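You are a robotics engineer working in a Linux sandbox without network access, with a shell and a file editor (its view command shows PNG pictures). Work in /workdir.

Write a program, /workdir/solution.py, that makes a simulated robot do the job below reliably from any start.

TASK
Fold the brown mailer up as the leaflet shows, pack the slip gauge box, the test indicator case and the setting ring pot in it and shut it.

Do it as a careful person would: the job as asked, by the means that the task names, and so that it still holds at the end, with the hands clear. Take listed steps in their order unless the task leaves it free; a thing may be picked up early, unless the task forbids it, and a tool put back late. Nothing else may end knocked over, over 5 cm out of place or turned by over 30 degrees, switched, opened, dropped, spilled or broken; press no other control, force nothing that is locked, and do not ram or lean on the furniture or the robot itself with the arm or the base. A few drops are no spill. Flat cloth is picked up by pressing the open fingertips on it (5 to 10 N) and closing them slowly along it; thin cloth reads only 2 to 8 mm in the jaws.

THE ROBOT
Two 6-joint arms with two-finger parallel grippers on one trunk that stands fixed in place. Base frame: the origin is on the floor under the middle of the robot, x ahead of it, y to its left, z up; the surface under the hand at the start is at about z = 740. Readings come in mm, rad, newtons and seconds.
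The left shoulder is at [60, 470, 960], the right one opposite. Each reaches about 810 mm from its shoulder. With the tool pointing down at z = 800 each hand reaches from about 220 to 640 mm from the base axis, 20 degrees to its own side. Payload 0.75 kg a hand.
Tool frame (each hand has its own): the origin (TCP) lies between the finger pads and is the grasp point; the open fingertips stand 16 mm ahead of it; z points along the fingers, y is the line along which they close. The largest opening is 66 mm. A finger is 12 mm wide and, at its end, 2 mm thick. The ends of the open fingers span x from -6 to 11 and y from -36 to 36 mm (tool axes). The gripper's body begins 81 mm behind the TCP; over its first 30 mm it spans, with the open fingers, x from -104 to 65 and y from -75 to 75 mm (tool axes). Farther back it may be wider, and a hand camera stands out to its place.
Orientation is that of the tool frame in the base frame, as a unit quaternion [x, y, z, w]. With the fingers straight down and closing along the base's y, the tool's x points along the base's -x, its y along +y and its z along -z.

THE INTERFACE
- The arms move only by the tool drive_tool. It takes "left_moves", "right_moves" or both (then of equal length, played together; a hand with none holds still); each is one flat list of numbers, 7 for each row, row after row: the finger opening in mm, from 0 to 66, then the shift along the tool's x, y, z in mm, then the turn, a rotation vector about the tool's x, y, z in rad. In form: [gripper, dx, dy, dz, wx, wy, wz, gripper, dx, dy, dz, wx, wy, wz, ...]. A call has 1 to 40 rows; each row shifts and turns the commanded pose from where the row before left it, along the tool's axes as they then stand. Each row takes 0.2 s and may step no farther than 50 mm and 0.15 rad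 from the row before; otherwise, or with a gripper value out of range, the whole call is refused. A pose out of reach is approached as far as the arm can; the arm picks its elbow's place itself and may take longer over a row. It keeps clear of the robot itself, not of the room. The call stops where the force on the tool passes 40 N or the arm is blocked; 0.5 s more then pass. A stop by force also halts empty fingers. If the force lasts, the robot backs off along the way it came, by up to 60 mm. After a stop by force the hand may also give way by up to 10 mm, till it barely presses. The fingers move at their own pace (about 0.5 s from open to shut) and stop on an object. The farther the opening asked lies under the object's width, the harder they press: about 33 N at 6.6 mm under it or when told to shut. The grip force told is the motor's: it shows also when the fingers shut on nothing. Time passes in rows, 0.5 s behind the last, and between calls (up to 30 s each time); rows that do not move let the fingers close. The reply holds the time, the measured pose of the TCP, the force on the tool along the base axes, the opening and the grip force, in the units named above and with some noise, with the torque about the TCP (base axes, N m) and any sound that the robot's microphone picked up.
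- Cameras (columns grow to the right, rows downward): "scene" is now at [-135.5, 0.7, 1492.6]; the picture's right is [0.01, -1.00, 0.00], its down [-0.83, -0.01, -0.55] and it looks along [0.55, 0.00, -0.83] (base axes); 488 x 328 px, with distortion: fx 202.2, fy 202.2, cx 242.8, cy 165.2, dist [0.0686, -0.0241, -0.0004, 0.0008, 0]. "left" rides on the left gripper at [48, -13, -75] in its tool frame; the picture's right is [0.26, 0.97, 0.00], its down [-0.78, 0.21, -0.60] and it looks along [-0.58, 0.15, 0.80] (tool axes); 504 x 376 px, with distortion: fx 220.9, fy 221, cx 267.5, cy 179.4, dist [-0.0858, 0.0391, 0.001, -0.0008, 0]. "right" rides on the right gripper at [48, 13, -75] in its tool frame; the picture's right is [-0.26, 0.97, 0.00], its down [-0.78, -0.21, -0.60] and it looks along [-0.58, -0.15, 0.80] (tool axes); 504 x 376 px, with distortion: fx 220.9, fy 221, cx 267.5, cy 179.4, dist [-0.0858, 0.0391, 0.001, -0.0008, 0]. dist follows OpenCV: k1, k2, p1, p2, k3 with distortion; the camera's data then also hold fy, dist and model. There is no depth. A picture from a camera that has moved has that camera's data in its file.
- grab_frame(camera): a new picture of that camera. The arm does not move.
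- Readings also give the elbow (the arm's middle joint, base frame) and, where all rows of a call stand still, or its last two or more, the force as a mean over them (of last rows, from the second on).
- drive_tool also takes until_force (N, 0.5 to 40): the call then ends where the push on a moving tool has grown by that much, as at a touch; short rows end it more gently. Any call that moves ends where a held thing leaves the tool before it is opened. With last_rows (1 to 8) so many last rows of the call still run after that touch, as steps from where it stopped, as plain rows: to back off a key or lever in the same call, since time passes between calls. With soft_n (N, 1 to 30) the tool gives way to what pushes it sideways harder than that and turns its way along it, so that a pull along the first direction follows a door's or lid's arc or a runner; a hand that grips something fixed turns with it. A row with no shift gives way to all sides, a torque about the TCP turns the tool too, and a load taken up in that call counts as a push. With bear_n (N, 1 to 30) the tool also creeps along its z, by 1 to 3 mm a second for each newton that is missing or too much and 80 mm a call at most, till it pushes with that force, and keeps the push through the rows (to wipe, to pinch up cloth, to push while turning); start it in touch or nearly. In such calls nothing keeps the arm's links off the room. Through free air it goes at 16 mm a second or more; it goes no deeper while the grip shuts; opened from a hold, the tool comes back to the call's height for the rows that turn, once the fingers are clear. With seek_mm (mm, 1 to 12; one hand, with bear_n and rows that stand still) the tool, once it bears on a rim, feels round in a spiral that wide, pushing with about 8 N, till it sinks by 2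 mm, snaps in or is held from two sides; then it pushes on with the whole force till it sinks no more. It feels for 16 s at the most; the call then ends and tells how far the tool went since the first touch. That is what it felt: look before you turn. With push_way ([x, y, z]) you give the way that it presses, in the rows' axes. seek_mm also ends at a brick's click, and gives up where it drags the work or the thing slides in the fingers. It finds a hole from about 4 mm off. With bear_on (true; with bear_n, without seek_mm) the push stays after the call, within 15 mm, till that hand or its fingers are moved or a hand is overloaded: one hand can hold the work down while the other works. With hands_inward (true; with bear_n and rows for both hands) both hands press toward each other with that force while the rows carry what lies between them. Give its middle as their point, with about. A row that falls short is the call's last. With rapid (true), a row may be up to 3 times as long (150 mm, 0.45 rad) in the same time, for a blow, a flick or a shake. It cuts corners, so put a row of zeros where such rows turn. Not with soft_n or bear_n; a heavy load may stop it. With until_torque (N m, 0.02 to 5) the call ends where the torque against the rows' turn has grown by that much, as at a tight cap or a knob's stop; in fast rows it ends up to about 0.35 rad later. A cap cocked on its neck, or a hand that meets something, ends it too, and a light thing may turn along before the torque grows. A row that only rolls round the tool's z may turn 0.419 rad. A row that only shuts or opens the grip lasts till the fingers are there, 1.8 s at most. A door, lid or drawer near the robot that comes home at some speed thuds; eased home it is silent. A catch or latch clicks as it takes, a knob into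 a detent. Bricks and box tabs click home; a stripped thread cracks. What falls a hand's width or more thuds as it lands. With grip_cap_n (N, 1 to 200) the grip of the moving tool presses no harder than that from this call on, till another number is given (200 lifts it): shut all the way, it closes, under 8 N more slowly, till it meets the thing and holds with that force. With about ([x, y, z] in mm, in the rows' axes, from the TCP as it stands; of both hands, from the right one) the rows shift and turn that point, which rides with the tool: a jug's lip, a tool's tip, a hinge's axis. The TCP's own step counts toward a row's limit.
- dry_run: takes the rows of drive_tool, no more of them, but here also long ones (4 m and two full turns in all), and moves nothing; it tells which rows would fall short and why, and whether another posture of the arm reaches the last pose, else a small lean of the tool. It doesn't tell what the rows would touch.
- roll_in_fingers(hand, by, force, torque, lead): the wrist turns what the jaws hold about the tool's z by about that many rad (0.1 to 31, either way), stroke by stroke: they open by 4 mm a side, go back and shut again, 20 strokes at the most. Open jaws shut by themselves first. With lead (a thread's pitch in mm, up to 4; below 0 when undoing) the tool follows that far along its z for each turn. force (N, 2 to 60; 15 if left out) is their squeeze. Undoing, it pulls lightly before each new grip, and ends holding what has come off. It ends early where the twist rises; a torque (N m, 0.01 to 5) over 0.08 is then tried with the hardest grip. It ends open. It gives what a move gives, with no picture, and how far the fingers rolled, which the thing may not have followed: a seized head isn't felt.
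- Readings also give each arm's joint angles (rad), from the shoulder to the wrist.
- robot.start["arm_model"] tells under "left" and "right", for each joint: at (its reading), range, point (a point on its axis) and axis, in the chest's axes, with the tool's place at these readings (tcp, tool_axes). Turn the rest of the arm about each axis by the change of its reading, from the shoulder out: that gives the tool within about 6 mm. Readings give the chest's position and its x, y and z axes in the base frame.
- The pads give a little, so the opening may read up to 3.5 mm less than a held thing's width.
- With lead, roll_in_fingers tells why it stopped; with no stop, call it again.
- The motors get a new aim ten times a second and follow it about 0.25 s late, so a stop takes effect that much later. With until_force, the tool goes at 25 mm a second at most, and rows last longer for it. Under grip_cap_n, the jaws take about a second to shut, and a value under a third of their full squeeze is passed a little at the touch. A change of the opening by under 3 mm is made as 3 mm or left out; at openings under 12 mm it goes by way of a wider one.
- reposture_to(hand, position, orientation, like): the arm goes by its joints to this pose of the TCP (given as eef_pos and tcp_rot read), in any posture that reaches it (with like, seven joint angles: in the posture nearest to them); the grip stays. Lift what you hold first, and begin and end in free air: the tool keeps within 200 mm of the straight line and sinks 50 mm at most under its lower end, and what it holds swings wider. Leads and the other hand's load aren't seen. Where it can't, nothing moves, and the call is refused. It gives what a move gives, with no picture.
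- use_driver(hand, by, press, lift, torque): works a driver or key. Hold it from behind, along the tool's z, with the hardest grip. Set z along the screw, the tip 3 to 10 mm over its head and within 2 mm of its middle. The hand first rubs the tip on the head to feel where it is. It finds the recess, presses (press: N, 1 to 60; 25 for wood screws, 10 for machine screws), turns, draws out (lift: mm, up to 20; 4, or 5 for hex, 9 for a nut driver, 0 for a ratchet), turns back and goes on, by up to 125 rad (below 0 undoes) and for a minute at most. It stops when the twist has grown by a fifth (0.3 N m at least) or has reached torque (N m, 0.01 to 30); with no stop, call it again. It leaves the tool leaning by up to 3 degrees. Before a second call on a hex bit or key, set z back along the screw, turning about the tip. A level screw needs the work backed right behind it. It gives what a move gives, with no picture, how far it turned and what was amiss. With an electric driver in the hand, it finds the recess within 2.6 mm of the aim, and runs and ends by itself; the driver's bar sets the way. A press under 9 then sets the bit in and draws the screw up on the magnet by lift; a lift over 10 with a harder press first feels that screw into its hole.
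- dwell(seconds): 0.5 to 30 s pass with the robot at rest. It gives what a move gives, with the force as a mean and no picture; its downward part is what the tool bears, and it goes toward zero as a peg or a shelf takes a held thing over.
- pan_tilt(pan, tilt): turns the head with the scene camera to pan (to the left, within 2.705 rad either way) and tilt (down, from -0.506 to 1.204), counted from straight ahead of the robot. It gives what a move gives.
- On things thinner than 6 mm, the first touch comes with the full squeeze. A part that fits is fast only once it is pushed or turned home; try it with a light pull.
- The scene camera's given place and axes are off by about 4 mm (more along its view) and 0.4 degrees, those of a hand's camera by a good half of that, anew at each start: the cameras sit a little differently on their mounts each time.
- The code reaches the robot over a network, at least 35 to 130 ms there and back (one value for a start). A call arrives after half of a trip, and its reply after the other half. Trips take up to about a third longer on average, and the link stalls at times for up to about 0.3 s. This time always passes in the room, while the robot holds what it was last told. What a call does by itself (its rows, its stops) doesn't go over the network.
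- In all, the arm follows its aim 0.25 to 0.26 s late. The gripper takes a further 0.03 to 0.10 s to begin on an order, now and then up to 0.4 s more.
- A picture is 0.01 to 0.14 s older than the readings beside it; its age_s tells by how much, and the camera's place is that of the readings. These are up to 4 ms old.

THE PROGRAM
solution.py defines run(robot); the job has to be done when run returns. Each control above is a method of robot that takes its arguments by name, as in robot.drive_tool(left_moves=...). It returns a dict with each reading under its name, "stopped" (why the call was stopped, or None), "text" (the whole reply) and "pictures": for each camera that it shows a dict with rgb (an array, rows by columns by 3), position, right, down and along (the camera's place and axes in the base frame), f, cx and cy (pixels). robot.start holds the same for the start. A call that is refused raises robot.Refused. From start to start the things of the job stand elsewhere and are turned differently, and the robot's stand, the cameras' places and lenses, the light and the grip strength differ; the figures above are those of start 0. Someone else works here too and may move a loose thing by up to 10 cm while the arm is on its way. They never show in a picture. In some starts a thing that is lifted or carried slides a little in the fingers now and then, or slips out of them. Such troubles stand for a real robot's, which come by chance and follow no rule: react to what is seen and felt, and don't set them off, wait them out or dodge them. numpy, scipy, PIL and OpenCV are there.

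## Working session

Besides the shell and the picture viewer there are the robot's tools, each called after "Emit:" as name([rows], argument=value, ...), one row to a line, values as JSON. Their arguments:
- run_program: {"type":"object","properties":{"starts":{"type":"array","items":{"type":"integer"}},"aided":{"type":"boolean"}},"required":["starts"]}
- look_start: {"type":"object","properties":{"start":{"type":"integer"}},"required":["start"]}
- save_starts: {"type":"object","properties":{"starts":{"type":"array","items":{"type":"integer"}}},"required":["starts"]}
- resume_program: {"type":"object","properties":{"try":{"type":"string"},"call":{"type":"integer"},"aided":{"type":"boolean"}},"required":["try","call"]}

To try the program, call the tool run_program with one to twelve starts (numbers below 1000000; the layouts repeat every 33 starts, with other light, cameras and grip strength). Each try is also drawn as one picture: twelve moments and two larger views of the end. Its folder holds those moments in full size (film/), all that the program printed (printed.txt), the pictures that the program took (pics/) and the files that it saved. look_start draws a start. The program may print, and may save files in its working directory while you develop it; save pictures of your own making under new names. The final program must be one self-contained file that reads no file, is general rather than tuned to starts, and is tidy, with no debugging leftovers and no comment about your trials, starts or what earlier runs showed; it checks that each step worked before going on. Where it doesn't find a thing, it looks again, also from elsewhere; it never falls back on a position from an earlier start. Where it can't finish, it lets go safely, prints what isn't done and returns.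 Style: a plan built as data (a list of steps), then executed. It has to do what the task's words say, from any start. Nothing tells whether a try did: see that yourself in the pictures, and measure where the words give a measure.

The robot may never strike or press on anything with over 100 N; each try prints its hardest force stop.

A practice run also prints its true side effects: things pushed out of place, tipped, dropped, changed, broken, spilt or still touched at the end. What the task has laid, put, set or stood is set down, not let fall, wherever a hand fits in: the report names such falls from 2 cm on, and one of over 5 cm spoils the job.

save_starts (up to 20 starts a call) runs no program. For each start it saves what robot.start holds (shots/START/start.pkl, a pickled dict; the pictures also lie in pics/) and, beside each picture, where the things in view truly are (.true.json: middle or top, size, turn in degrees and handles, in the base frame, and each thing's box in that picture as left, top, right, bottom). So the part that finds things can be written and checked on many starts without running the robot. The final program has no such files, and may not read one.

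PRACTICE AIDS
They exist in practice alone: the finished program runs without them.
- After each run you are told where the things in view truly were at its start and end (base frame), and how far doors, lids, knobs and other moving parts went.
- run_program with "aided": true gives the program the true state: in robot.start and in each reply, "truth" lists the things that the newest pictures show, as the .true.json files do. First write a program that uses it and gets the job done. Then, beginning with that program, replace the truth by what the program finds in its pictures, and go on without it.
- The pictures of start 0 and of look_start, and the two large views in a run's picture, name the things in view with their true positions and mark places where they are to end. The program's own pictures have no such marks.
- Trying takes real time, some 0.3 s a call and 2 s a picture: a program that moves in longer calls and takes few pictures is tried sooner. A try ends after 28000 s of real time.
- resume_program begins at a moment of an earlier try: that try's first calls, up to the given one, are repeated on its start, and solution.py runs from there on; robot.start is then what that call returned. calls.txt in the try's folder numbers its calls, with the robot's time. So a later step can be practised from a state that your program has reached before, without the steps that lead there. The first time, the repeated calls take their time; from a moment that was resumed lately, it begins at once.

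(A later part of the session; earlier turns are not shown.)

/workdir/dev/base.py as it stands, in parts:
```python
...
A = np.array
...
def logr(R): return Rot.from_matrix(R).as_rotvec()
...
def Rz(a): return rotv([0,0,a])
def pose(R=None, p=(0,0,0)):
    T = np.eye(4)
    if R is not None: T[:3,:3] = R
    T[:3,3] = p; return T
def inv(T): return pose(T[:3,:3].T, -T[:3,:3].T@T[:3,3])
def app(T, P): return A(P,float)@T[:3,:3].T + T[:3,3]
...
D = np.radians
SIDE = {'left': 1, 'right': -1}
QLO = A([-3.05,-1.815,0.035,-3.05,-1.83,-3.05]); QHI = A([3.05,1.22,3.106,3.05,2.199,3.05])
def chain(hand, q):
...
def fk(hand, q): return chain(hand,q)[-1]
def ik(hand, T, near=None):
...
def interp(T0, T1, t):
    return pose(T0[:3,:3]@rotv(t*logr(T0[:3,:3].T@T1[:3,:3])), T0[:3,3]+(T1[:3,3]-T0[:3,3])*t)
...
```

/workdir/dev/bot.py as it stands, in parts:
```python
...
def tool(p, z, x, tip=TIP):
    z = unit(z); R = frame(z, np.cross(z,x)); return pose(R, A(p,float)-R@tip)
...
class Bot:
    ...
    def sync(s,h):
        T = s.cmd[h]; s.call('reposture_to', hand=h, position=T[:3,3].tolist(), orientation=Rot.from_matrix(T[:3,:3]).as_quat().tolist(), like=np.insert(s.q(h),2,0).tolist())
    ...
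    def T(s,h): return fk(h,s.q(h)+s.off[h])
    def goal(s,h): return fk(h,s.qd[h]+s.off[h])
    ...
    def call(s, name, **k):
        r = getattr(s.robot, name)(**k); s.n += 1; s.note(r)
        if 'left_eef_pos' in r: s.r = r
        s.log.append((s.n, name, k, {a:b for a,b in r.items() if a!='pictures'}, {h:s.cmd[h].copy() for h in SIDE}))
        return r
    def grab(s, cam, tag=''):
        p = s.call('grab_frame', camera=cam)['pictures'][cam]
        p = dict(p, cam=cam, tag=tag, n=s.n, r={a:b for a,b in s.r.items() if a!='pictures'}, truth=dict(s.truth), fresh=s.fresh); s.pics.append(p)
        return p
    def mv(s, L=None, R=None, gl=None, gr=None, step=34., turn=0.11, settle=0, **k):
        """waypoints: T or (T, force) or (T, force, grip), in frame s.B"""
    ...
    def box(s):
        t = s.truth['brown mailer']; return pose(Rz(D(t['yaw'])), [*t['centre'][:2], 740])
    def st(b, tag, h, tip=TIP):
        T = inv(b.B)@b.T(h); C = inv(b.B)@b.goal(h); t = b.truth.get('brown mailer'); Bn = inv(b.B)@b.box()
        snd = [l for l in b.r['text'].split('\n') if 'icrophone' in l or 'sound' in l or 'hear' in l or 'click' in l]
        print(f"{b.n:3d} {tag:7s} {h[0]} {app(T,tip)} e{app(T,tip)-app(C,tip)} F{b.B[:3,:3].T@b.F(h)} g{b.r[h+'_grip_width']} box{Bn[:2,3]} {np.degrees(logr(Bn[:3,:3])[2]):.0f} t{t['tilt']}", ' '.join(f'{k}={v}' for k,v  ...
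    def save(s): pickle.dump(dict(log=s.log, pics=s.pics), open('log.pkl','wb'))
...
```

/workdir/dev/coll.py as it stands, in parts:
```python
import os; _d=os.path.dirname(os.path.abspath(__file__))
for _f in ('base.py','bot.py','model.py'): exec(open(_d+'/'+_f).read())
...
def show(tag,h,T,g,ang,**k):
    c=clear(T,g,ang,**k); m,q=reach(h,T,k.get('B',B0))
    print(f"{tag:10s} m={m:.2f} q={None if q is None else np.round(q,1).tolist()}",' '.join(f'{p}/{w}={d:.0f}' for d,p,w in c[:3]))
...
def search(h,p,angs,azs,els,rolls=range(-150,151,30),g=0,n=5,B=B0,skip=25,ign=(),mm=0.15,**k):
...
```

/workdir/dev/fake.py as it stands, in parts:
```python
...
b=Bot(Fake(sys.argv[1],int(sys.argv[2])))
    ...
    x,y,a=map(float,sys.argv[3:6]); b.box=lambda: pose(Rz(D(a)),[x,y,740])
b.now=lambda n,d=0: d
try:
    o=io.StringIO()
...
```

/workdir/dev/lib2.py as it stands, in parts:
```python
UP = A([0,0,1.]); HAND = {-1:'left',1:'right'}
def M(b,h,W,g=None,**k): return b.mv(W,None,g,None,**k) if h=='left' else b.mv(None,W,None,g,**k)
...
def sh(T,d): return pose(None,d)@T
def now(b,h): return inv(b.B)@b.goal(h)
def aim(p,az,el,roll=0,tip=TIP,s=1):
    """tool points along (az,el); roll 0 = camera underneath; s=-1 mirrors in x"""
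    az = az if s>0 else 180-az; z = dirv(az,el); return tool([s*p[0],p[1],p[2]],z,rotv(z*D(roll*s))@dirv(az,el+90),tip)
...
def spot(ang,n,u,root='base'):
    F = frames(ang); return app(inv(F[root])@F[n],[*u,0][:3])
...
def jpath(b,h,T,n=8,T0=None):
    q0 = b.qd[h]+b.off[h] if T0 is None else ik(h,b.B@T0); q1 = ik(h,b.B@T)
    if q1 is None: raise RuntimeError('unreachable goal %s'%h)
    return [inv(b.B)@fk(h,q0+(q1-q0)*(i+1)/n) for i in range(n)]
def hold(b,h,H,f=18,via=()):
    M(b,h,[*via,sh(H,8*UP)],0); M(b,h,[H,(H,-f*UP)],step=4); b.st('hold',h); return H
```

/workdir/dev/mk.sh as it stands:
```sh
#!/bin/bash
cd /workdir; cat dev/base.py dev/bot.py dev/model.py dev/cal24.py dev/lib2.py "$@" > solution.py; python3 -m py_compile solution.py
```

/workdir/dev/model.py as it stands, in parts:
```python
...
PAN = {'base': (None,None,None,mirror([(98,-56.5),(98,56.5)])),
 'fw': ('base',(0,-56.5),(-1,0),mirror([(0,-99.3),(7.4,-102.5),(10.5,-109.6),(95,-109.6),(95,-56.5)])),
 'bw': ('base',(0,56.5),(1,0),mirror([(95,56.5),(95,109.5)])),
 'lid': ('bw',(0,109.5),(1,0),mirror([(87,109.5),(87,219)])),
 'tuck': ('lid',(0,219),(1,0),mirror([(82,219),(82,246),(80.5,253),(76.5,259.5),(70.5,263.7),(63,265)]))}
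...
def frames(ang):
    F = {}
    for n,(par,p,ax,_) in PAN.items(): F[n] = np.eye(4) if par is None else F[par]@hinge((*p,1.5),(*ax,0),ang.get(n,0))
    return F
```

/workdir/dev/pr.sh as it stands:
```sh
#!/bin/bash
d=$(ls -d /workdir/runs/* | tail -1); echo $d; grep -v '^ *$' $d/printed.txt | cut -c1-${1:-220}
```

View /workdir/start0/pics/000_scene.png

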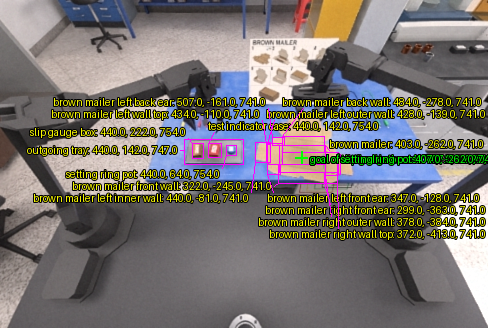

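View /workdir/runs/036_start24/film.png

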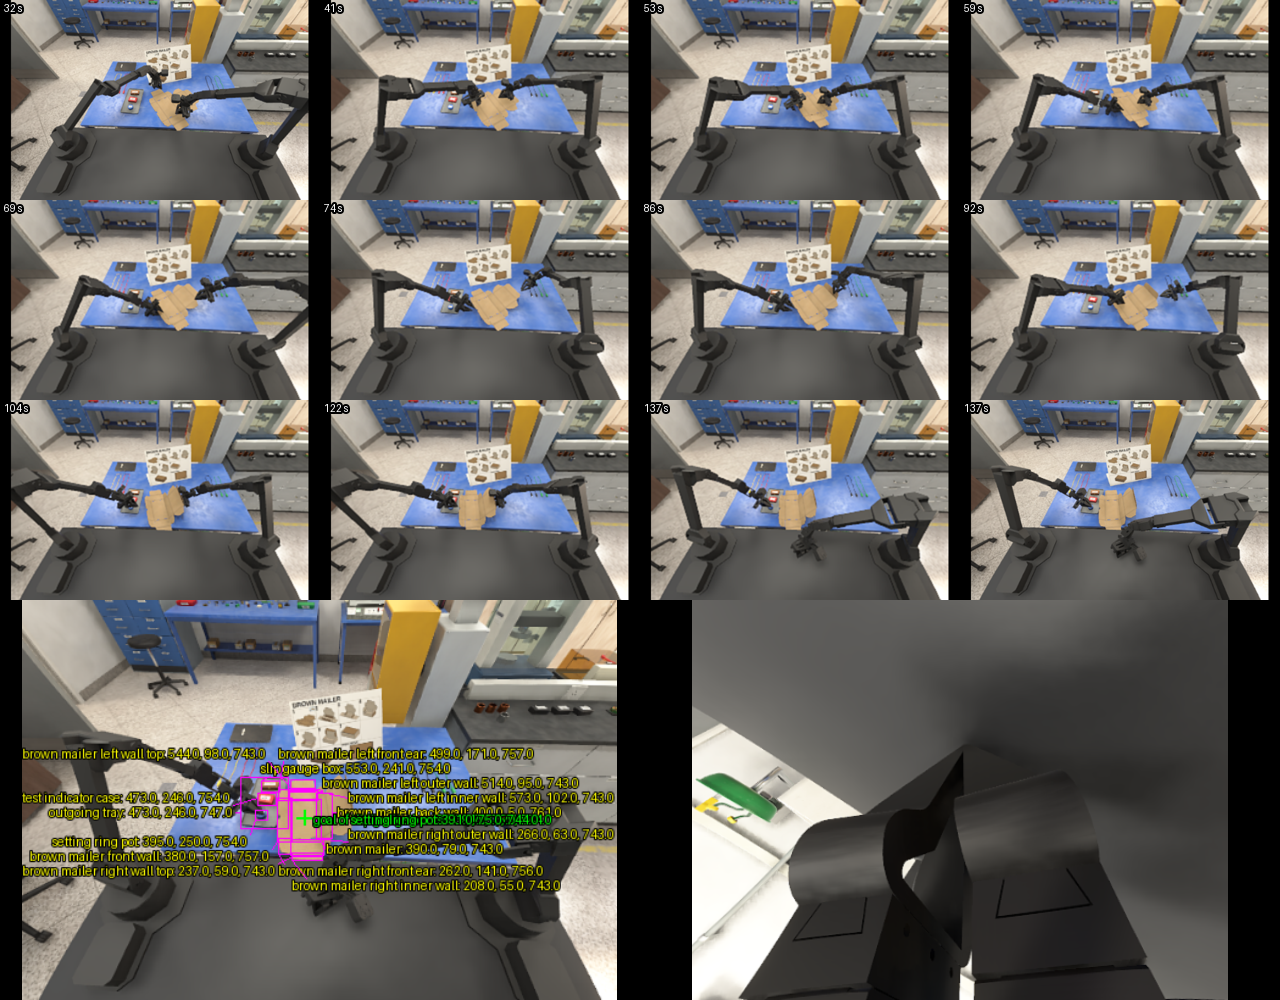

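```bash
cd /workdir && cat > dev/s2.py <<'EOF'
def back(b,top=135,wait=20):
    h='right'; b.B=b.box(); a0=b.now('back wall',21)
    def R(a,r=None,off=0,T=250):
        r=r or np.interp(a,[45,80,115,135],[140,100,50,45]); f=T/r*np.interp(a,[a0,62],[0,1])
        return aim(spot(dict(bw=a),'bw',(10,56.5+r,-off)),245,np.interp(a,[85,150],[20,60])), f*A([0,-np.sin(D(a)),np.cos(D(a))])
    b.mv([aim((0,-90,110),75,42,-90),aim((0,-28,70),75,42,-90)],[aim((40,300,130),245,20),aim((40,260,45),245,20)],0,0); b.grab(h)
    H=hold(b,'left',aim((0,-28,3),75,42,-90),20)
    M(b,h,[aim((12,195,36),245,20)]); b.st('under',h)
    for aa in ((30,40,50),(60,70,80),(90,100,110),(120,),(125,),(130,),(top,)):
        M(b,h,[R(a) for a in aa]); b.st(f'a{aa[-1]}',h)
    b.call('dwell',seconds=wait); b.st('held',h); b.st('held','left')
    M(b,h,[R(a,45,T=250*(a-75)/60) for a in (120,105,90,75)]+[R(65,45,15,0),aim((70,170,90),245,35)]); b.grab(h); b.st('rest',h)
    b.mv([H,sh(H,-130*H[:3,2])])
def front(b,top=150,wait=20):
    h='left'; b.B=b.box(); o=(175,50,90); a0=b.now('front wall',30)
    def R(a,r=None,off=0,T=250):
        r=r or np.interp(a,[90,115,135],[44,46,42]); f=T/r*np.interp(a,[a0,65],[0,1])
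        return aim(spot(dict(fw=a),'fw',(50,-56.5-r,-off)),70,np.interp(a,[60,150],[38,60])), f*A([0,np.sin(D(a)),np.cos(D(a))])
    b.mv(aim((25,-150,60),70,40),[aim((150,190,110),235,45),aim((215,110,110),215,50,45),aim((205,10,100),*o)],0,0); b.mv(aim((40,-125,12),70,40),aim((130,5,45),*o)); b.grab(h)
    H=aim((92,2,3),*o); M(b,'right',[sh(H,8*UP)]); M(b,'right',[H,(H,-20*UP)],step=4); b.st('hold','right')
    M(b,h,aim((50,-92,6),70,40)); b.st('under',h)
    for aa in ((30,45,60),(75,90,105),(120,),(130,),(140,),(top,)):
        M(b,h,[R(a) for a in aa]); b.st(f'a{aa[-1]}',h)
    b.call('dwell',seconds=wait); b.st('held',h)
    M(b,h,[R(a,42,T=250*(a-75)/60) for a in (135,120,105,90,75)]+[R(70,42,15,0),aim((20,-150,110),70,45)]); b.grab(h); b.st('rest',h)
    b.mv(None,[H,sh(H,-130*H[:3,2])])
EOF
cat > dev/e21.py <<'EOF'
def main(b):
    b.sync('left'); b.sync('right'); b.grab('right'); b.B = b.box()
    back(b); front(b)
EOF
dev/mk.sh dev/s2.py dev/e21.py; python3 dev/fake.py 036_start24 32
cat > /tmp/c1.py <<'EOF'
exec(open('/workdir/dev/coll.py').read().replace('os.path.dirname(os.path.abspath(__file__))',"'/workdir/dev'"))
B=pose(Rz(D(-149)),[419,-46,740])
for a in (120,125,130,135,140): show(f'hold {a}','left',aim((0,-28,3),75,42,-90),0,dict(bw=a,tuck=50,fw=30),B=B,skip=25)
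for a in (60,90,120,135,150): 
    for o in ((175,50,90),(175,50,0),(180,45,90),(180,45,-90),(170,45,0)):
        show(f'holdR {a} {o}','right',aim((92,2,3),*o),0,dict(bw=78,tuck=50,fw=a),B=B,skip=25)
EOF
python3 /tmp/c1.py
```

```text
Traceback (most recent call last):
  File "/workdir/dev/fake.py", line 29, in <module>
    with contextlib.redirect_stdout(o): main(b)
                                        ~~~~^^^
  File "<string>", line 289, in main
  File "<string>", line 279, in front
  File "<string>", line 142, in mv
RuntimeError: limit right [0.85, -0.07, 2.67, 3.11, 0.21, -1.96]
 19
hold 120   m=0.24 q=[0.8, 0.8, 1.6, 1.8, 0.3, -0.6] fp/fw=2 rail/tuck=6 fm/base=18
hold 125   m=0.24 q=[0.8, 0.8, 1.6, 1.8, 0.3, -0.6] rail/tuck=0 fp/fw=2 body/tuck=15
hold 130   m=0.24 q=[0.8, 0.8, 1.6, 1.8, 0.3, -0.6] rail/lid=0 body/tuck=1 fp/fw=2
hold 135   m=0.24 q=[0.8, 0.8, 1.6, 1.8, 0.3, -0.6] block/tuck=0 body/tuck=0 rail/lid=0
hold 140   m=0.24 q=[0.8, 0.8, 1.6, 1.8, 0.3, -0.6] block/tuck=0 body/tuck=0 cam/tuck=0
holdR 60 (175, 50, 90) m=0.32 q=[1.1, 0.6, 2.1, -1.9, 0.4, -2.3] body/stand=9 fm/row=11 fp/row=20
holdR 60 (175, 50, 0) m=0.31 q=[1.1, 0.6, 2.1, -1.8, 0.4, 2.4] rail/rlw=3 body/stand=13 fm/row=14
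holdR 60 (180, 45, 90) m=0.39 q=[1.1, 0.6, 2.2, -2.2, 0.5, -2.0] body/stand=0 fm/row=9 rail/riw=16
holdR 60 (180, 45, -90) m=0.39 q=[1.1, 0.6, 2.1, -2.2, 0.5, 1.1] block/stand=0 body/stand=0 fp/row=9
holdR 60 (170, 45, 0) m=0.45 q=[1.2, 0.6, 2.1, -1.9, 0.6, 2.5] body/stand=0 fm/row=11 fp/row=11
holdR 90 (175, 50, 90) m=0.32 q=[1.1, 0.6, 2.1, -1.9, 0.4, -2.3] body/stand=9 fm/row=11 fp/row=20
holdR 90 (175, 50, 0) m=0.31 q=[1.1, 0.6, 2.1, -1.8, 0.4, 2.4] rail/rlw=3 body/stand=13 fm/row=14
holdR 90 (180, 45, 90) m=0.39 q=[1.1, 0.6, 2.2, -2.2, 0.5, -2.0] body/stand=0 fm/row=9 rail/riw=16
holdR 90 (180, 45, -90) m=0.39 q=[1.1, 0.6, 2.1, -2.2, 0.5, 1.1] block/stand=0 body/stand=0 fp/row=9
holdR 90 (170, 45, 0) m=0.45 q=[1.2, 0.6, 2.1, -1.9, 0.6, 2.5] body/stand=0 fm/row=11 fp/row=11
holdR 120 (175, 50, 90) m=0.32 q=[1.1, 0.6, 2.1, -1.9, 0.4, -2.3] body/stand=9 fm/row=11 fp/rfe=17
holdR 120 (175, 50, 0) m=0.31 q=[1.1, 0.6, 2.1, -1.8, 0.4, 2.4] rail/rlw=3 fp/rfe=8 body/stand=13
holdR 120 (180, 45, 90) m=0.39 q=[1.1, 0.6, 2.2, -2.2, 0.5, -2.0] body/stand=0 fm/row=9 rail/riw=16
holdR 120 (180, 45, -90) m=0.39 q=[1.1, 0.6, 2.1, -2.2, 0.5, 1.1] block/stand=0 body/stand=0 fm/rfe=8
holdR 120 (170, 45, 0) m=0.45 q=[1.2, 0.6, 2.1, -1.9, 0.6, 2.5] body/stand=0 fp/rfe=4 fm/row=11
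holdR 135 (175, 50, 90) m=0.32 q=[1.1, 0.6, 2.1, -1.9, 0.4, -2.3] fm/rfe=7 fp/rfe=9 body/stand=9
holdR 135 (175, 50, 0) m=0.31 q=[1.1, 0.6, 2.1, -1.8, 0.4, 2.4] fp/rfe=0 rail/rlw=3 body/stand=13
holdR 135 (180, 45, 90) m=0.39 q=[1.1, 0.6, 2.2, -2.2, 0.5, -2.0] body/stand=0 fm/row=9 fp/rfe=10
holdR 135 (180, 45, -90) m=0.39 q=[1.1, 0.6, 2.1, -2.2, 0.5, 1.1] block/stand=0 body/stand=0 fp/rfe=1
holdR 135 (170, 45, 0) m=0.45 q=[1.2, 0.6, 2.1, -1.9, 0.6, 2.5] body/stand=0 fp/rfe=0 fm/row=11
holdR 150 (175, 50, 90) m=0.32 q=[1.1, 0.6, 2.1, -1.9, 0.4, -2.3] fm/rfe=2 fp/rfe=2 body/stand=9
holdR 150 (175, 50, 0) m=0.31 q=[1.1, 0.6, 2.1, -1.8, 0.4, 2.4] fp/rfe=0 rail/rlw=3 body/stand=13
holdR 150 (180, 45, 90) m=0.39 q=[1.1, 0.6, 2.2, -2.2, 0.5, -2.0] body/stand=0 fm/rfe=4 fp/rfe=4
holdR 150 (180, 45, -90) m=0.39 q=[1.1, 0.6, 2.1, -2.2, 0.5, 1.1] block/stand=0 body/stand=0 fm/rfe=0
holdR 150 (170, 45, 0) m=0.45 q=[1.2, 0.6, 2.1, -1.9, 0.6, 2.5] body/stand=0 fp/rfe=0 fm/rfe=11
```

```bash
cd /workdir && python3 - <<'EOF'
s=open('dev/s2.py').read()
s=s.replace("b.mv(aim((25,-150,60),70,40),[aim((150,190,110),235,45),aim((215,110,110),215,50,45),aim((205,10,100),*o)],0,0);","M(b,'right',aim((150,170,190),245,60)); b.mv(aim((25,-150,60),70,40),jpath(b,'right',aim((170,10,160),175,60,90)),0,0);")
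open('dev/s2.py','w').write(s)
EOF
dev/mk.sh dev/s2.py dev/e21.py; python3 dev/fake.py 036_start24 32
```

```text
Traceback (most recent call last):
  File "/workdir/dev/fake.py", line 29, in <module>
    with contextlib.redirect_stdout(o): main(b)
                                        ~~~~^^^
  File "<string>", line 289, in main
  File "<string>", line 279, in front
  File "<string>", line 142, in mv
RuntimeError: limit right [1.14, 0.13, 2.23, -0.88, 0.48, 3.06]
 22
```

```bash
cd /workdir && cat > /tmp/c1.py <<'EOF'
exec(open('/workdir/dev/coll.py').read().replace('os.path.dirname(os.path.abspath(__file__))',"'/workdir/dev'"))
B=pose(Rz(D(-149)),[419,-46,740])
angs=[dict(bw=78,tuck=50,fw=a) for a in (30,120,150)]
for p in ((92,15,3),(115,15,3),(92,25,3)):
    search('right',p,angs,(155,165,175,185),(50,58,66),rolls=(-120,-90,-60,-30,0,30,60,90,120,180),B=B,n=6,skip=15,mm=0.2)
EOF
python3 /tmp/c1.py
```

```text
right
  (92, 15, 3)
  (8, 165, 58, 90, 0.23, 'fm/rfe')
  (7, 185, 50, 90, 0.24, 'fm/row')
  (7, 175, 50, 90, 0.31, 'fm/row')
  (7, 165, 50, 90, 0.4, 'fm/row')
  (4, 165, 66, -120, 0.34, 'fm/fw')
  (4, 165, 50, -30, 0.4, 'fp/rfe')
right
  (115, 15, 3)
  (10, 175, 58, 90, 0.21, 'fm/row')
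  (10, 165, 58, 90, 0.32, 'fm/row')
  (10, 165, 58, 0, 0.32, 'fm/row')
  (10, 155, 58, 90, 0.36, 'fm/row')
  (9, 165, 66, -90, 0.32, 'fp/rfe')
  (9, 165, 58, -90, 0.33, 'fp/rfe')
right
  (92, 25, 3)
  (10, 165, 58, 90, 0.25, 'fm/row')
  (10, 155, 58, 90, 0.27, 'fm/row')
  (7, 175, 50, 90, 0.3, 'fm/row')
  (7, 165, 50, 90, 0.39, 'fm/row')
  (7, 165, 50, 0, 0.39, 'rail/rlw')
  (7, 165, 50, -90, 0.4, 'fp/rfe')
```

```bash
cd /workdir && python3 - <<'EOF'
s=open('dev/s2.py').read()
s=s.replace("o=(175,50,90)","o=(165,56,0)").replace("aim((170,10,160),175,60,90)","aim((170,0,160),165,60,0)").replace("aim((92,2,3),*o)","aim((90,10,3),*o)").replace("(H,-20*UP)],step=4); b.st('hold','right')","(H,-24*UP)],step=4); b.st('hold','right')")
s=s.replace("(50,-56.5-r","(62,-56.5-r").replace("aim((40,-125,12),70,40),aim((130,5,45),*o)","aim((52,-125,12),70,40),aim((115,5,45),*o)").replace("aim((50,-92,6),70,40)","aim((62,-92,6),70,40)").replace("def front(b,top=150","def front(b,top=145")
open('dev/s2.py','w').write(s)
EOF
dev/mk.sh dev/s2.py dev/e21.py; python3 dev/fake.py 036_start24 32
```

```text
ok 36 calls []
```

Emit:
resume_program(try="036_start24", call=55, aided=true)

```text
start 24: the program ran to its end; ended at 143 s after 24 calls; force stops 1, the hardest at 40 N; side effects: parcel is still touched; parcel right front ear is still touched; parcel right dust is still touched; parcel does not stay where it was left; picture: runs/037_start24/film.png
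truly, at the start (base frame, mm): brown mailer middle [348.0, -96.0, 741.0], turned -87.0 degrees; slip gauge box middle [553.0, 241.0, 754.0], turned -89.0 degrees; brown mailer inside top [352.0, -96.0, 743.0], turned -87.0 degrees; test indicator case middle [473.0, 246.0, 754.0], turned -98.0 degrees; setting ring pot middle [395.0, 250.0, 754.0], turned -93.0 degrees; outgoing tray middle [473.0, 246.0, 747.0], turned -93.0 degrees; red banana plug middle [552.0, 345.0, 746.0], turned -90.0 degrees; red banana plug middle [552.0, 385.0, 746.0], turned -90.0 degrees; yellow banana plug middle [552.0, 430.0, 746.0], turned -90.0 degrees; brown mailer front wall middle [265.0, -99.0, 741.0], turned to 0.0 degrees (shut 90.0, open 0.0); brown mailer left front ear middle [261.0, 20.0, 741.0], turned to -0.0 degrees (shut 90.0, open 0.0); brown mailer left outer wall middle [342.0, 29.0, 741.0], turned to -0.0 degrees (shut 90.0, open 0.0); brown mailer left inner wall middle [340.0, 88.0, 741.0], turned to 0.0 degrees (shut 90.0, open 0.0); brown mailer left wall top middle [341.0, 59.0, 741.0], turned to 0.0 degrees (shut 90.0, open 0.0); brown mailer right front ear middle [272.0, -219.0, 741.0], turned to -0.0 degrees (shut 90.0, open 0.0); brown mailer back wall middle [431.0, -92.0, 741.0], turned to -0.0 degrees (shut 90.0, open 0.0)
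truly, at the end (base frame, mm): brown mailer middle [356.0, 123.0, 751.0], turned 176.0 degrees; slip gauge box middle [554.0, 242.0, 754.0], turned -89.0 degrees; brown mailer inside top [356.0, 119.0, 752.0], turned 176.0 degrees; test indicator case middle [474.0, 246.0, 754.0], turned -98.0 degrees; brown mailer lid middle [346.0, 38.0, 845.0], turned to 35.9 degrees (shut 90.0, open 0.0); brown mailer right lid wing middle [240.0, 45.0, 841.0], turned to 1.6 degrees (shut 90.0, open 0.0); brown mailer right outer wall middle [231.0, 131.0, 746.0], turned to 2.3 degrees (shut 90.0, open 0.0); brown mailer right front ear middle [241.0, 209.0, 761.0], turned to 0.8 degrees (shut 90.0, open 0.0); brown mailer back wall middle [351.0, 52.0, 769.0], turned to 59.3 degrees (shut 90.0, open 0.0); brown mailer front wall middle [360.0, 203.0, 768.0], turned to 23.7 degrees (shut 90.0, open 0.0); brown mailer right wall top middle [201.0, 133.0, 745.0], turned to 0.6 degrees (shut 90.0, open 0.0); brown mailer right back ear middle [231.0, 60.0, 761.0], turned to -0.7 degrees (shut 90.0, open 0.0); brown mailer tuck flap middle [343.0, 54.0, 917.0], turned to 41.1 degrees (shut 90.0, open 0.0); brown mailer right inner wall middle [172.0, 134.0, 746.0], turned to 0.7 degrees (shut 90.0, open 0.0); brown mailer left outer wall middle [481.0, 115.0, 758.0], turned to 0.4 degrees (shut 90.0, open 0.0); brown mailer left front ear middle [479.0, 194.0, 773.0], turned to 0.2 degrees (shut 90.0, open 0.0)
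truly, parts that move: brown mailer front wall turns from 90 (shut) to 0 (open) degrees: 0 at the start, 0 to 64.6 on the way, 23.7 at the end; brown mailer left front ear turns from 90 (shut) to 0 (open) degrees: -0 at the start, -0 to 0.2 on the way, 0.2 at the end; brown mailer left outer wall turns from 90 (shut) to 0 (open) degrees: -0 at the start, -0 to 1.5 on the way, 0.4 at the end; brown mailer left inner wall turns from 90 (shut) to 0 (open) degrees: 0 at the start, 0 to 0 on the way, 0 at the end; brown mailer left wall top turns from 90 (shut) to 0 (open) degrees: 0 at the start, 0 to 0.2 on the way, 0.2 at the end; brown mailer right front ear turns from 90 (shut) to 0 (open) degrees: -0 at the start, -0 to 2.3 on the way, 0.8 at the end; brown mailer back wall turns from 90 (shut) to 0 (open) degrees: -0 at the start, -0 to 134.3 on the way, 59.3 at the end; brown mailer tuck flap turns from 90 (shut) to 0 (open) degrees: 0 at the start, 0 to 101.9 on the way, 41.1 at the end
```

```bash
cd /workdir && dev/pr.sh
```

```text
/workdir/runs/037_start24
  7 hold    l [  1.1 -27.6   2.6] e[ 1.1  0.4 -0.4] F[-0.2  4.8 20.7] g0.0 box[0. 0.] 0 t0 fw=30 tf=50 lt=0.3 row=0.7 low=0.6 bw=24 
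  8 under   r [ 11.1 193.1  36.6] e[-0.9 -1.9  0.6] F[0.1 0.4 0.6] g0.0 box[0. 0.] 0 t0 fw=30 tf=50 lt=0.3 row=0.7 low=0.6 bw=24 
  9 a50     r [  9.4 142.  103.9] e[-0.6 -1.9  0.5] F[-3.2  2.6 -2.8] g0.0 box[0. 0.] 0 t0 fw=30 tf=50 lt=4.9 row=0.7 low=0.6 bw=50 
 10 a80     r [ 10.1  71.7 100.3] e[ 0.1 -3.6  0.5] F[-0.2  2.8  1.7] g0.0 box[0. 0.] 0 t0 fw=30 tf=50 lt=7 row=0.7 low=0.6 bw=80 
 11 a110    r [13.8 26.6 53.7] e[  3.8 -11.8  -2. ] F[1.  1.  2.4] g0.0 box[0. 0.] 0 t0 fw=30 tf=50 lt=2.0 row=0.7 low=0.6 bw=121 
 12 a120    r [13.3 23.1 45.1] e[  3.3 -10.3   0.6] F[1.2 2.4 3.1] g0.0 box[0. 0.] 0 t0 fw=30 tf=44 lt=-5 row=0.4 low=0.4 bw=130 
 13 a125    r [12.5 23.7 43.9] e[ 2.5 -6.8  2.7] F[2.7 4.3 3. ] g0.0 box[0. 0.] 0 t0 fw=30 tf=44 lt=-6 row=0.3 low=0.4 bw=130 
 14 a130    r [10.9 23.3 42. ] e[ 0.9 -4.7  4.2] F[2.6 3.3 3.8] g0.0 box[0. 0.] 0 t0 fw=30 tf=42 lt=-8 low=0.3 bw=132 
 15 a135    r [10.  22.1 40. ] e[-0.  -3.6  5.6] F[5.7 4.8 7.3] g0.0 box[0. 0.] 0 t0 fw=30 tf=40 lt=-12 bw=134 
 16 held    r [ 8.6 22.1 39.2] e[-1.4 -3.6  4.9] F[5.7 4.9 6.5] g0.0 box[0. 0.] 0 t0 fw=30 tf=40 lt=-12 bw=134 rbe=-0.3 
 16 held    l [  0.8 -28.1   2.3] e[ 0.8 -0.1 -0.7] F[ 0.2  1.7 20.7] g0.0 box[0. 0.] 0 t0 fw=30 tf=40 lt=-12 bw=134 rbe=-0.3 
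 18 rest    r [ 67.6 170.5  91.3] e[-2.4  0.5  1.3] F[-1.9  1.6 -1.6] g0.0 box[0. 0.] 0 t0 fw=30 tf=40 lt=-0.5 bw=78 lbe=-0.3 rbe=-0.3 
ERR RuntimeError('stopped in row 2 (right hand): the force on the tool passed its limit at 40 N (the readings are from after the stop); the commanded pose is now the measured one')
```

```bash
cd /workdir && cat > dev/plan.py <<'EOF'
def balls(h,q,g):
    Ts = chain(h,q); F = [(x,s*(g/2+y),z,r) for s in (-1,1) for x,y,z,r in ((3,2,10,6),(0,6,-6,11),(-2,11,-28,18),(-5,15,-58,25))]
    S = A(F+[(-5,y,-97,34) for y in (-50,-17,17,50)]+[(-72,0,-130,42),(42,0,-91,33),(0,0,-135,46),(0,0,-190,46)],float); S[:,:3] = app(Ts[5],S[:,:3])
    return np.vstack([S,[[*app(Ts[2],(0,0,z)),42] for z in (0,60,120,180,240)]])
BOUND = {n:(A(P[3]).min(0),A(P[3]).max(0)) for n,P in PAN.items()}
def room(S,Fs,other):
    c,r = S[...,:3],S[...,3]
    d = np.minimum(c[...,2]-755, np.hypot(np.maximum(c[...,0]-165,0),np.maximum(c[...,2]-850,0)))
    for n,F in Fs.items():
        u = app(F,c); lo,hi = BOUND[n]; d = np.minimum(d,np.hypot(np.linalg.norm(u[...,:2]-np.clip(u[...,:2],lo,hi),axis=-1),u[...,2]-1.5))
    d = np.minimum(d,(np.linalg.norm(c[...,None,:]-other[:,:3],axis=-1)-other[:,3]).min(-1))
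    return (d-r).min(-1)
ABBR = dict(fw='front wall',bw='back wall',lid='lid',tuck='tuck flap',**{s[0]+k:s+' '+v for s in SIDE for k,v in dict(fe='front ear',be='back ear',lw='lid wing',ow='outer wall',wt='wall top',iw='inner wall').items()})
def angles(b): return {k:b.now(n,0) for k,n in ABBR.items()}
def go(b,h,T,g=None,ang=None):
    g0 = b.g[h]; g = g0 if g is None else g; o = HAND[-SIDE[h]]; other = balls(o,b.qd[o]+b.off[o],b.g[o])
    Fs = {n:inv(b.B@F) for n,F in frames(ang or angles(b)).items()}
    T0,T1 = b.goal(h),b.B@T; q0,q1 = b.qd[h]+b.off[h],ik(h,T1); best = None
    if q1 is None or (q1<QLO).any() or (q1>QHI).any(): raise RuntimeError('go: unreachable %s %s'%(h,q1))
    for up,out,mode in sorted(((u,w,m) for u in (0,40,80,130,180,240) for w in (0,90) for m in (0,1)),key=lambda x:x[0]+x[1]+70*x[2]):
        Q = [q0]
        for t in np.linspace(0,1,25)[1:]:
            s = np.clip((t-.12)/.76,0,1) if up else t; Ti = interp(T0,T1,s); shift = A([0,SIDE[h]*out*np.sin(np.pi*t),up*min(1,4*t,4-4*t)])
            if mode: R = fk(h,q0+(q1-q0)*s)[:3,:3]; Ti = pose(R,Ti[:3,3])
            q = ik(h,sh(Ti,shift),Q[-1])
            if q is None or (q<QLO).any() or (q>QHI).any() or np.abs(q-Q[-1]).max()>.5 or q[4]<.1 or q[2]<.7: break
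            Q.append(q)
        else:
            c = room(A([balls(h,q,max(g,g0)) for q in Q]),Fs,other); t = np.linspace(0,1,25)
            m = (c-np.minimum(20,np.minimum(c[0]+60*t,c[-1]+60*(1-t))-3)).min()
            if best is None or m>best[0]: best = (m,Q,(up,out,mode),c)
            if m>=0: break
    if best is None or best[0]<-8: raise RuntimeError('go: no path %s %s'%(h,best and (best[2],best[3])))
    W = [inv(b.B)@fk(h,q) for q in best[1][1:]]; L = sum(max(np.linalg.norm(logr(u[:3,:3].T@v[:3,:3]))/.11,np.linalg.norm(u[:3,3]-v[:3,3])/34) for u,v in zip(W,W[1:]))
    k = 3 if L<8 else 2 if L<12 else 1
    M(b,h,W[k-1::k],g)
EOF
cat > dev/s3.py <<'EOF'
def front(b,top=145,wait=20):
    h='left'; b.B=b.box(); o=(165,56,0); a0=b.now('front wall',30)
    def R(a,r=None,off=0,T=220):
        r=r or np.interp(a,[90,115,135],[44,46,42]); f=T/r*np.interp(a,[a0,65],[0,1])
        return aim(spot(dict(fw=a),'fw',(62,-56.5-r,-off)),70,np.interp(a,[60,150],[38,60])), f*A([0,np.sin(D(a)),np.cos(D(a))])
    go(b,h,aim((40,-150,50),70,40),0); go(b,'right',aim((115,5,45),*o),0); M(b,h,aim((52,-125,12),70,40)); b.grab(h)
    H=aim((90,10,3),*o); M(b,'right',[sh(H,8*UP)]); M(b,'right',[H,(H,-24*UP)],step=4); b.st('hold','right')
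    M(b,h,aim((62,-92,6),70,40)); b.st('under',h)
    for aa in ((30,45,60),(75,90,105),(120,),(130,),(140,),(top,)):
        M(b,h,[R(a) for a in aa]); b.st(f'a{aa[-1]}',h)
    b.call('dwell',seconds=wait); b.st('held',h)
    M(b,h,[R(a,42,T=220*(a-75)/60) for a in (135,120,105,90,75)]+[R(70,42,15,0),aim((20,-150,110),70,45)]); b.grab(h); b.st('rest',h)
    b.mv(None,[H,sh(H,-130*H[:3,2])])
def turn(b,G):
    h='left'; b.B=b.box(); P=lambda z,y=0: aim((-35,-58+y,z),90,78,90)
    go(b,'right',inv(b.B)@tool((330,-330,960),(0,0,-1),(-1,0,0))); go(b,h,P(90,-8),30); M(b,h,P(30)); M(b,h,P(30),0,settle=4); b.st('grip',h)
    M(b,h,[inv(b.B)@interp(b.B,G,t)@P(31) for t in np.linspace(0,1,10)]); b.B=G; M(b,h,P(30),25,settle=2); M(b,h,P(120,-20)); b.grab(h); b.st('turned',h)
EOF
cat > dev/e22.py <<'EOF'
def main(b):
    b.sync('left'); b.sync('right'); b.grab('right'); b.grab('left'); b.B = b.box()
    front(b); turn(b,pose(Rz(D(-90)),[410,0,740]))
EOF
sed -i 's#dev/lib2.py#dev/lib2.py dev/plan.py#' dev/mk.sh
sed -n 70,80p runs/037_start24/calls.txt; python3 - <<'EOF'
s=open('/workdir/dev/fake.py').read()
s=s.replace("b.now=lambda n,d=0: d\n","")
open('/workdir/dev/fake.py','w').write(s)
EOF
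dev/mk.sh dev/s3.py dev/e22.py; python3 dev/fake.py 037_start24 18
```

```text
70 106.2 s drive_tool
71 126.8 s dwell
72 129.8 s drive_tool
73 130.0 s grab_frame
74 132.4 s drive_tool
75 134.1 s drive_tool
76 140.6 s drive_tool
77 142.0 s drive_tool
78 142.2 s grab_frame
79 143.3 s drive_tool
ok 29 calls []
```

Emit:
resume_program(try="037_start24", call=74, aided=true)

```text
start 24: the program ran to its end; ended at 189 s after 22 calls; force stops 0; side effects: none; picture: runs/038_start24/film.png
truly, at the start (base frame, mm): brown mailer middle [348.0, -96.0, 741.0], turned -87.0 degrees; slip gauge box middle [553.0, 241.0, 754.0], turned -89.0 degrees; brown mailer inside top [352.0, -96.0, 743.0], turned -87.0 degrees; test indicator case middle [473.0, 246.0, 754.0], turned -98.0 degrees; setting ring pot middle [395.0, 250.0, 754.0], turned -93.0 degrees; outgoing tray middle [473.0, 246.0, 747.0], turned -93.0 degrees; red banana plug middle [552.0, 345.0, 746.0], turned -90.0 degrees; red banana plug middle [552.0, 385.0, 746.0], turned -90.0 degrees; yellow banana plug middle [552.0, 430.0, 746.0], turned -90.0 degrees; brown mailer front wall middle [265.0, -99.0, 741.0], turned to 0.0 degrees (shut 90.0, open 0.0); brown mailer left front ear middle [261.0, 20.0, 741.0], turned to -0.0 degrees (shut 90.0, open 0.0); brown mailer left outer wall middle [342.0, 29.0, 741.0], turned to -0.0 degrees (shut 90.0, open 0.0); brown mailer left inner wall middle [340.0, 88.0, 741.0], turned to 0.0 degrees (shut 90.0, open 0.0); brown mailer left wall top middle [341.0, 59.0, 741.0], turned to 0.0 degrees (shut 90.0, open 0.0); brown mailer right front ear middle [272.0, -219.0, 741.0], turned to -0.0 degrees (shut 90.0, open 0.0); brown mailer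 back wall middle [431.0, -92.0, 741.0], turned to -0.0 degrees (shut 90.0, open 0.0)
truly, at the end (base frame, mm): brown mailer middle [374.0, 135.0, 751.0], turned 149.0 degrees; slip gauge box middle [553.0, 241.0, 754.0], turned -89.0 degrees; brown mailer inside top [372.0, 131.0, 752.0], turned 149.0 degrees; test indicator case middle [473.0, 246.0, 754.0], turned -98.0 degrees; brown mailer right lid wing middle [230.0, 100.0, 838.0], turned to -0.2 degrees (shut 90.0, open 0.0); brown mailer right outer wall middle [267.0, 199.0, 752.0], turned to 0.7 degrees (shut 90.0, open 0.0); brown mailer right front ear middle [311.0, 262.0, 775.0], turned to -0.0 degrees (shut 90.0, open 0.0); brown mailer right back ear middle [235.0, 135.0, 762.0], turned to -1.3 degrees (shut 90.0, open 0.0); brown mailer right wall top middle [241.0, 214.0, 752.0], turned to 0.7 degrees (shut 90.0, open 0.0); brown mailer lid middle [321.0, 46.0, 837.0], turned to 19.2 degrees (shut 90.0, open 0.0); brown mailer tuck flap middle [320.0, 43.0, 908.0], turned to 50.7 degrees (shut 90.0, open 0.0); brown mailer front wall middle [414.0, 202.0, 775.0], turned to 22.6 degrees (shut 90.0, open 0.0); brown mailer right inner wall middle [216.0, 229.0, 753.0], turned to 0.7 degrees (shut 90.0, open 0.0); brown mailer back wall middle [338.0, 73.0, 763.0], turned to 63.5 degrees (shut 90.0, open 0.0); brown mailer left lid wing middle [412.0, -9.0, 838.0], turned to 0.1 degrees (shut 90.0, open 0.0); outgoing tray middle [473.0, 246.0, 747.0], turned -93.0 degrees
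truly, parts that move: brown mailer front wall turns from 90 (shut) to 0 (open) degrees: 0 at the start, 0 to 29.9 on the way, 22.6 at the end; brown mailer left front ear turns from 90 (shut) to 0 (open) degrees: -0 at the start, -0.1 to -0 on the way, -0.1 at the end; brown mailer left outer wall turns from 90 (shut) to 0 (open) degrees: -0 at the start, -0.1 to 2.3 on the way, 2.3 at the end; brown mailer left inner wall turns from 90 (shut) to 0 (open) degrees: 0 at the start, 0 to 0 on the way, -0 at the end; brown mailer left wall top turns from 90 (shut) to 0 (open) degrees: 0 at the start, -0.1 to 0.2 on the way, -0.1 at the end; brown mailer right front ear turns from 90 (shut) to 0 (open) degrees: -0 at the start, -0 to -0 on the way, -0 at the end; brown mailer back wall turns from 90 (shut) to 0 (open) degrees: -0 at the start, -0 to 134.3 on the way, 63.5 at the end; brown mailer tuck flap turns from 90 (shut) to 0 (open) degrees: 49.9 at the start, 34.9 to 70.2 on the way, 50.7 at the end
```

```bash
cd /workdir && dev/pr.sh
```

```text
/workdir/runs/038_start24
 10 hold    r [88.9 10.4  3.8] e[-1.1  0.4  0.8] F[-0.5 -1.3 26.8] g0.0 box[   8.5 -135.4] -36 t7 fw=22 bw=73 row=-1.7 lbe=-0.3 rbe=-1.5 rwt=0.8 riw=0.7 
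 11 under   l [ 60.1 -90.4   8.2] e[-1.9  1.6  2.2] F[ 0.3 -3.6  4.4] g0.0 box[   8.  -120.1] -44 t9 fw=22 bw=74 row=-1.7 lbe=-0.3 lt=2.3 rbe=-8 rwt=0.8 tf=41 
 12 a60     l [ 62.2 -74.2  44.4] e[0.2 5.6 5.5] F[ 0.2 -0.3 -2.2] g0.0 box[   8.4 -121.5] -42 t8 fw=22 bw=73 row=-1.7 lbe=-0.3 lt=1.3 rbe=-6 rwt=0.8 tf=41 
 13 a105    l [ 51.9 -44.5  46.7] e[-10.1   1.7   1.1] F[-1.1 -5.8  3. ] g0.0 box[  10.1 -108.6] -47 t8 fw=22 bw=73 row=-1.6 lbe=-0.3 lt=8 rbe=-3.5 tf=41 
 14 a120    l [ 46.8 -31.9  47.6] e[-15.2   3.4   6.4] F[ -3.3 -13.2  10. ] g0.0 box[  2.7 -97.4] -51 t8 fw=22 bw=72 low=1.9 row=-1.5 lbe=-0.3 lt=11 rbe=-1.4 tf=38 
 15 a130    l [ 41.9 -24.7  45.4] e[-20.1   5.3  10. ] F[ -5.  -16.5  16.1] g0.0 box[ -8.7 -93.1] -53 t10 fw=22 bw=66 low=2.2 row=-0.9 lt=17 rbe=-1.4 tf=35 
 16 a140    l [ 38.4 -22.4  36.5] e[-23.6   2.9   6.8] F[ -5.1 -13.4  13. ] g0.0 box[-24.1 -87.7] -57 t20 fw=22 bw=63 low=2.3 lt=29 rbe=-1.3 tf=38 
 17 a145    l [ 44.9 -20.   30. ] e[-17.1   2.9   3.2] F[-3.6 -9.6 11.6] g0.0 box[-21.9 -82. ] -60 t28 fw=22 bw=62 low=2.3 row=1.2 lt=39 rbe=-1.3 tf=53 
 18 held    l [ 44.9 -19.4  30.1] e[-17.1   3.5   3.2] F[-4.  -8.1  9.3] g0.0 box[-22.3 -80.6] -60 t27 fw=23 bw=62 low=2.3 row=1.2 lt=38 rbe=-1.3 tf=53 
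 20 rest    l [  20.5 -148.6  109.9] e[ 0.5  1.4 -0.1] F[-0.7  2.2 -1.7] g0.0 box[-19.8 -84.4] -61 t22 fw=23 bw=62 row=1.3 lt=31 rbe=-1.3 rwt=0.8 riw=0.7 tf=70 
ERR RuntimeError('go: unreachable left [0.6 0.6 1.5 0.2 1.1 3.1]')
```

```bash
cd /workdir && python3 - <<'EOF'
import pickle,numpy as np
exec(open('dev/base.py').read())
L=pickle.load(open('runs/038_start24/log.pkl','rb'))['log']
for n,name,k,r,c in L[:10]:
    t={x['name'].replace('brown mailer ',''):x for x in r.get('truth') or []}
    print(n,name,[ (a,len(v)//7) for a,v in k.items() if 'moves' in a], r.get('right_eef_pos'),r.get('left_eef_pos'), t.get('brown mailer',{}).get('centre'), {a:x['now'] for a,x in t.items() if abs(x.get('now',0))>5}, np.round(r.get('right_joint angles',[0]),1).tolist())
EOF
```

```text
1 reposture_to [] [455.2, -239.5, 845.7] [382.1, 90.9, 838.5] [397.0, 49.0, 824.0] {'front wall': 22.3, 'back wall': 75.8} [0.2, 0.6, 0.0, 1.8, 1.2, 1.1, -2.2]
2 reposture_to [] [455.2, -239.5, 845.8] [382.4, 90.7, 838.8] [397.0, 49.0, 825.0] {'front wall': 22.1, 'back wall': 75.7} [0.2, 0.6, 0.0, 1.8, 1.2, 1.1, -2.2]
3 grab_frame [] None None [397.0, 49.0, 825.0] {'front wall': 22.1, 'back wall': 75.7} [0]
4 grab_frame [] None None [397.0, 49.0, 825.0] {'front wall': 22.1, 'back wall': 75.7} [0]
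5 drive_tool [('left_moves', 24)] [455.6, -239.4, 846.5] [284.5, 175.7, 800.9] [322.0, 161.0, 751.0] {'front wall': 22.5, 'back wall': 66.5} [0.2, 0.6, 0.0, 1.8, 1.2, 1.1, -2.2]
6 drive_tool [('right_moves', 31)] [295.9, -17.8, 799.9] [285.9, 174.6, 800.9] [322.0, 162.0, 753.0] {'back wall': 70.7, 'front wall': 22.5, 'tuck flap': 41.0} [1.3, 0.6, 0.0, 1.7, -0.8, 0.7, 1.7]
7 drive_tool [('left_moves', 2)] [296.2, -17.8, 799.8] [286.5, 147.9, 763.9] [322.0, 162.0, 752.0] {'back wall': 72.4, 'front wall': 22.5, 'tuck flap': 41.0} [1.3, 0.6, 0.0, 1.7, -0.8, 0.7, 1.7]
8 grab_frame [] None None [322.0, 162.0, 752.0] {'back wall': 72.7, 'front wall': 22.5, 'tuck flap': 41.0} [0]
9 drive_tool [('right_moves', 2)] [321.7, -11.0, 766.7] [287.2, 147.4, 763.6] [322.0, 162.0, 752.0] {'back wall': 72.8, 'front wall': 22.5} [1.2, 0.7, 0.0, 1.6, -0.9, 0.6, 1.7]
10 drive_tool [('right_moves', 8)] [321.9, -10.1, 758.6] [287.4, 147.2, 763.5] [322.0, 162.0, 752.0] {'back wall': 72.7, 'front wall': 22.5} [1.2, 0.8, 0.0, 1.6, -0.9, 0.6, 1.7]
```

View /workdir/runs/038_start24/film.png

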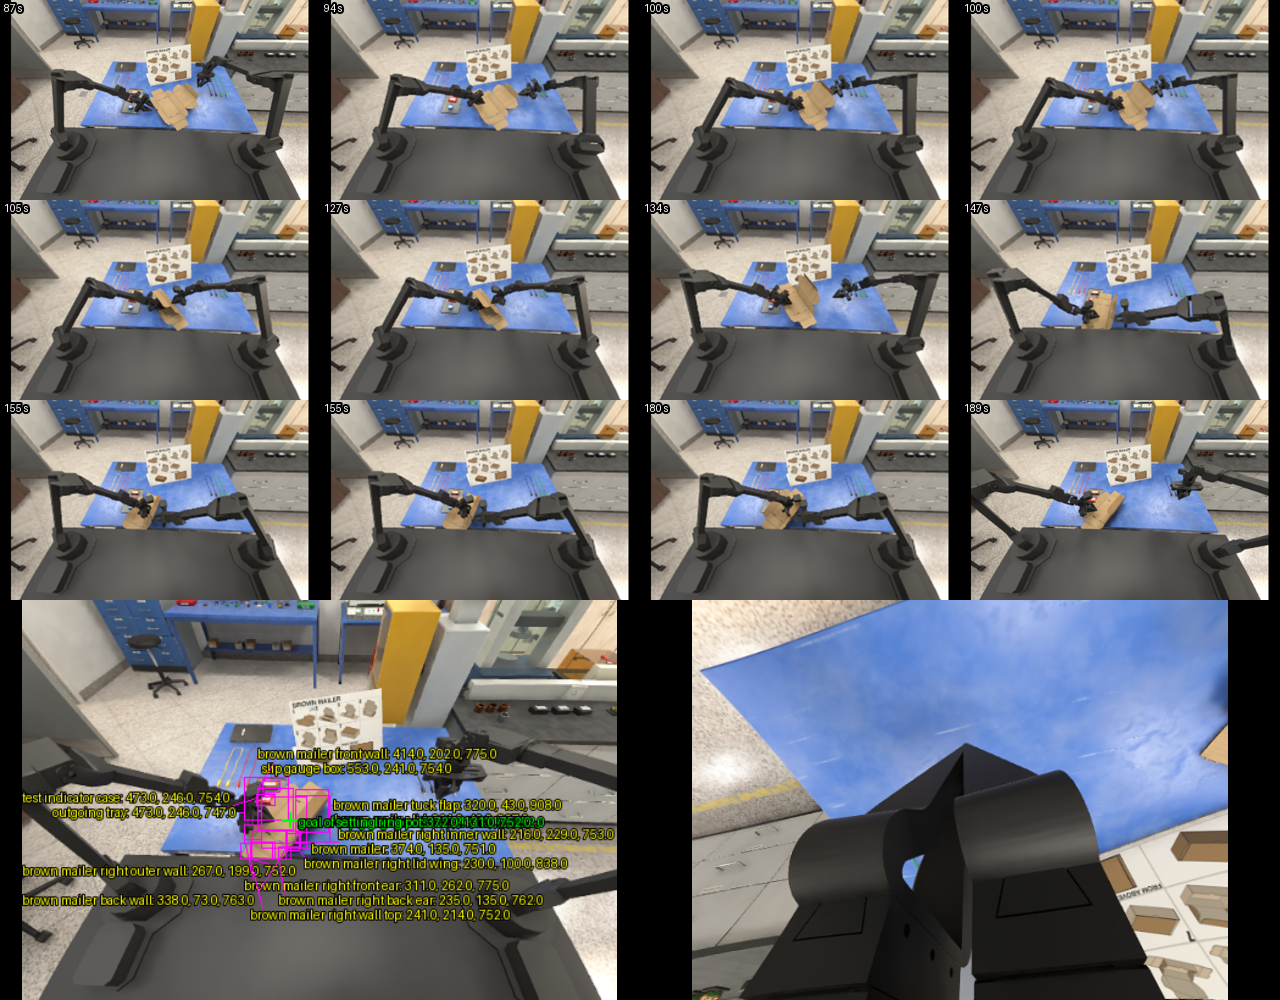

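```bash
cd /workdir && ls runs/038_start24/pics runs/038_start24/film; python3 - <<'EOF'
from PIL import Image
import glob
f=sorted(glob.glob('runs/038_start24/pics/*.png'))
a=Image.open(sorted(glob.glob('runs/038_start24/film/*'))[6]); print(a.size,f)
W=Image.new('RGB',(1512,760))
w,h=a.size
W.paste(a.crop((int(w*.3),int(h*.25),int(w*.75),int(h*.72))).resize((504,380),Image.LANCZOS),(0,0))
for i,x in enumerate(f[-5:]): W.paste(Image.open(x),(504*((i+1)%3),380*((i+1)//3)))
W.save('/tmp/m.png')
EOF
```

```text
runs/038_start24/film:
00_87s.png
01_94s.png
02_100s.png
03_100s.png
04_105s.png
05_127s.png
06_134s.png
07_147s.png
08_155s.png
09_155s.png
10_180s.png
11_189s.png

runs/038_start24/pics:
105_right.json
105_right.png
106_left.json
106_left.png
111_left.json
111_left.png
125_left.json
125_left.png
(640, 400) ['runs/038_start24/pics/105_right.png', 'runs/038_start24/pics/106_left.png', 'runs/038_start24/pics/111_left.png', 'runs/038_start24/pics/125_left.png']
```

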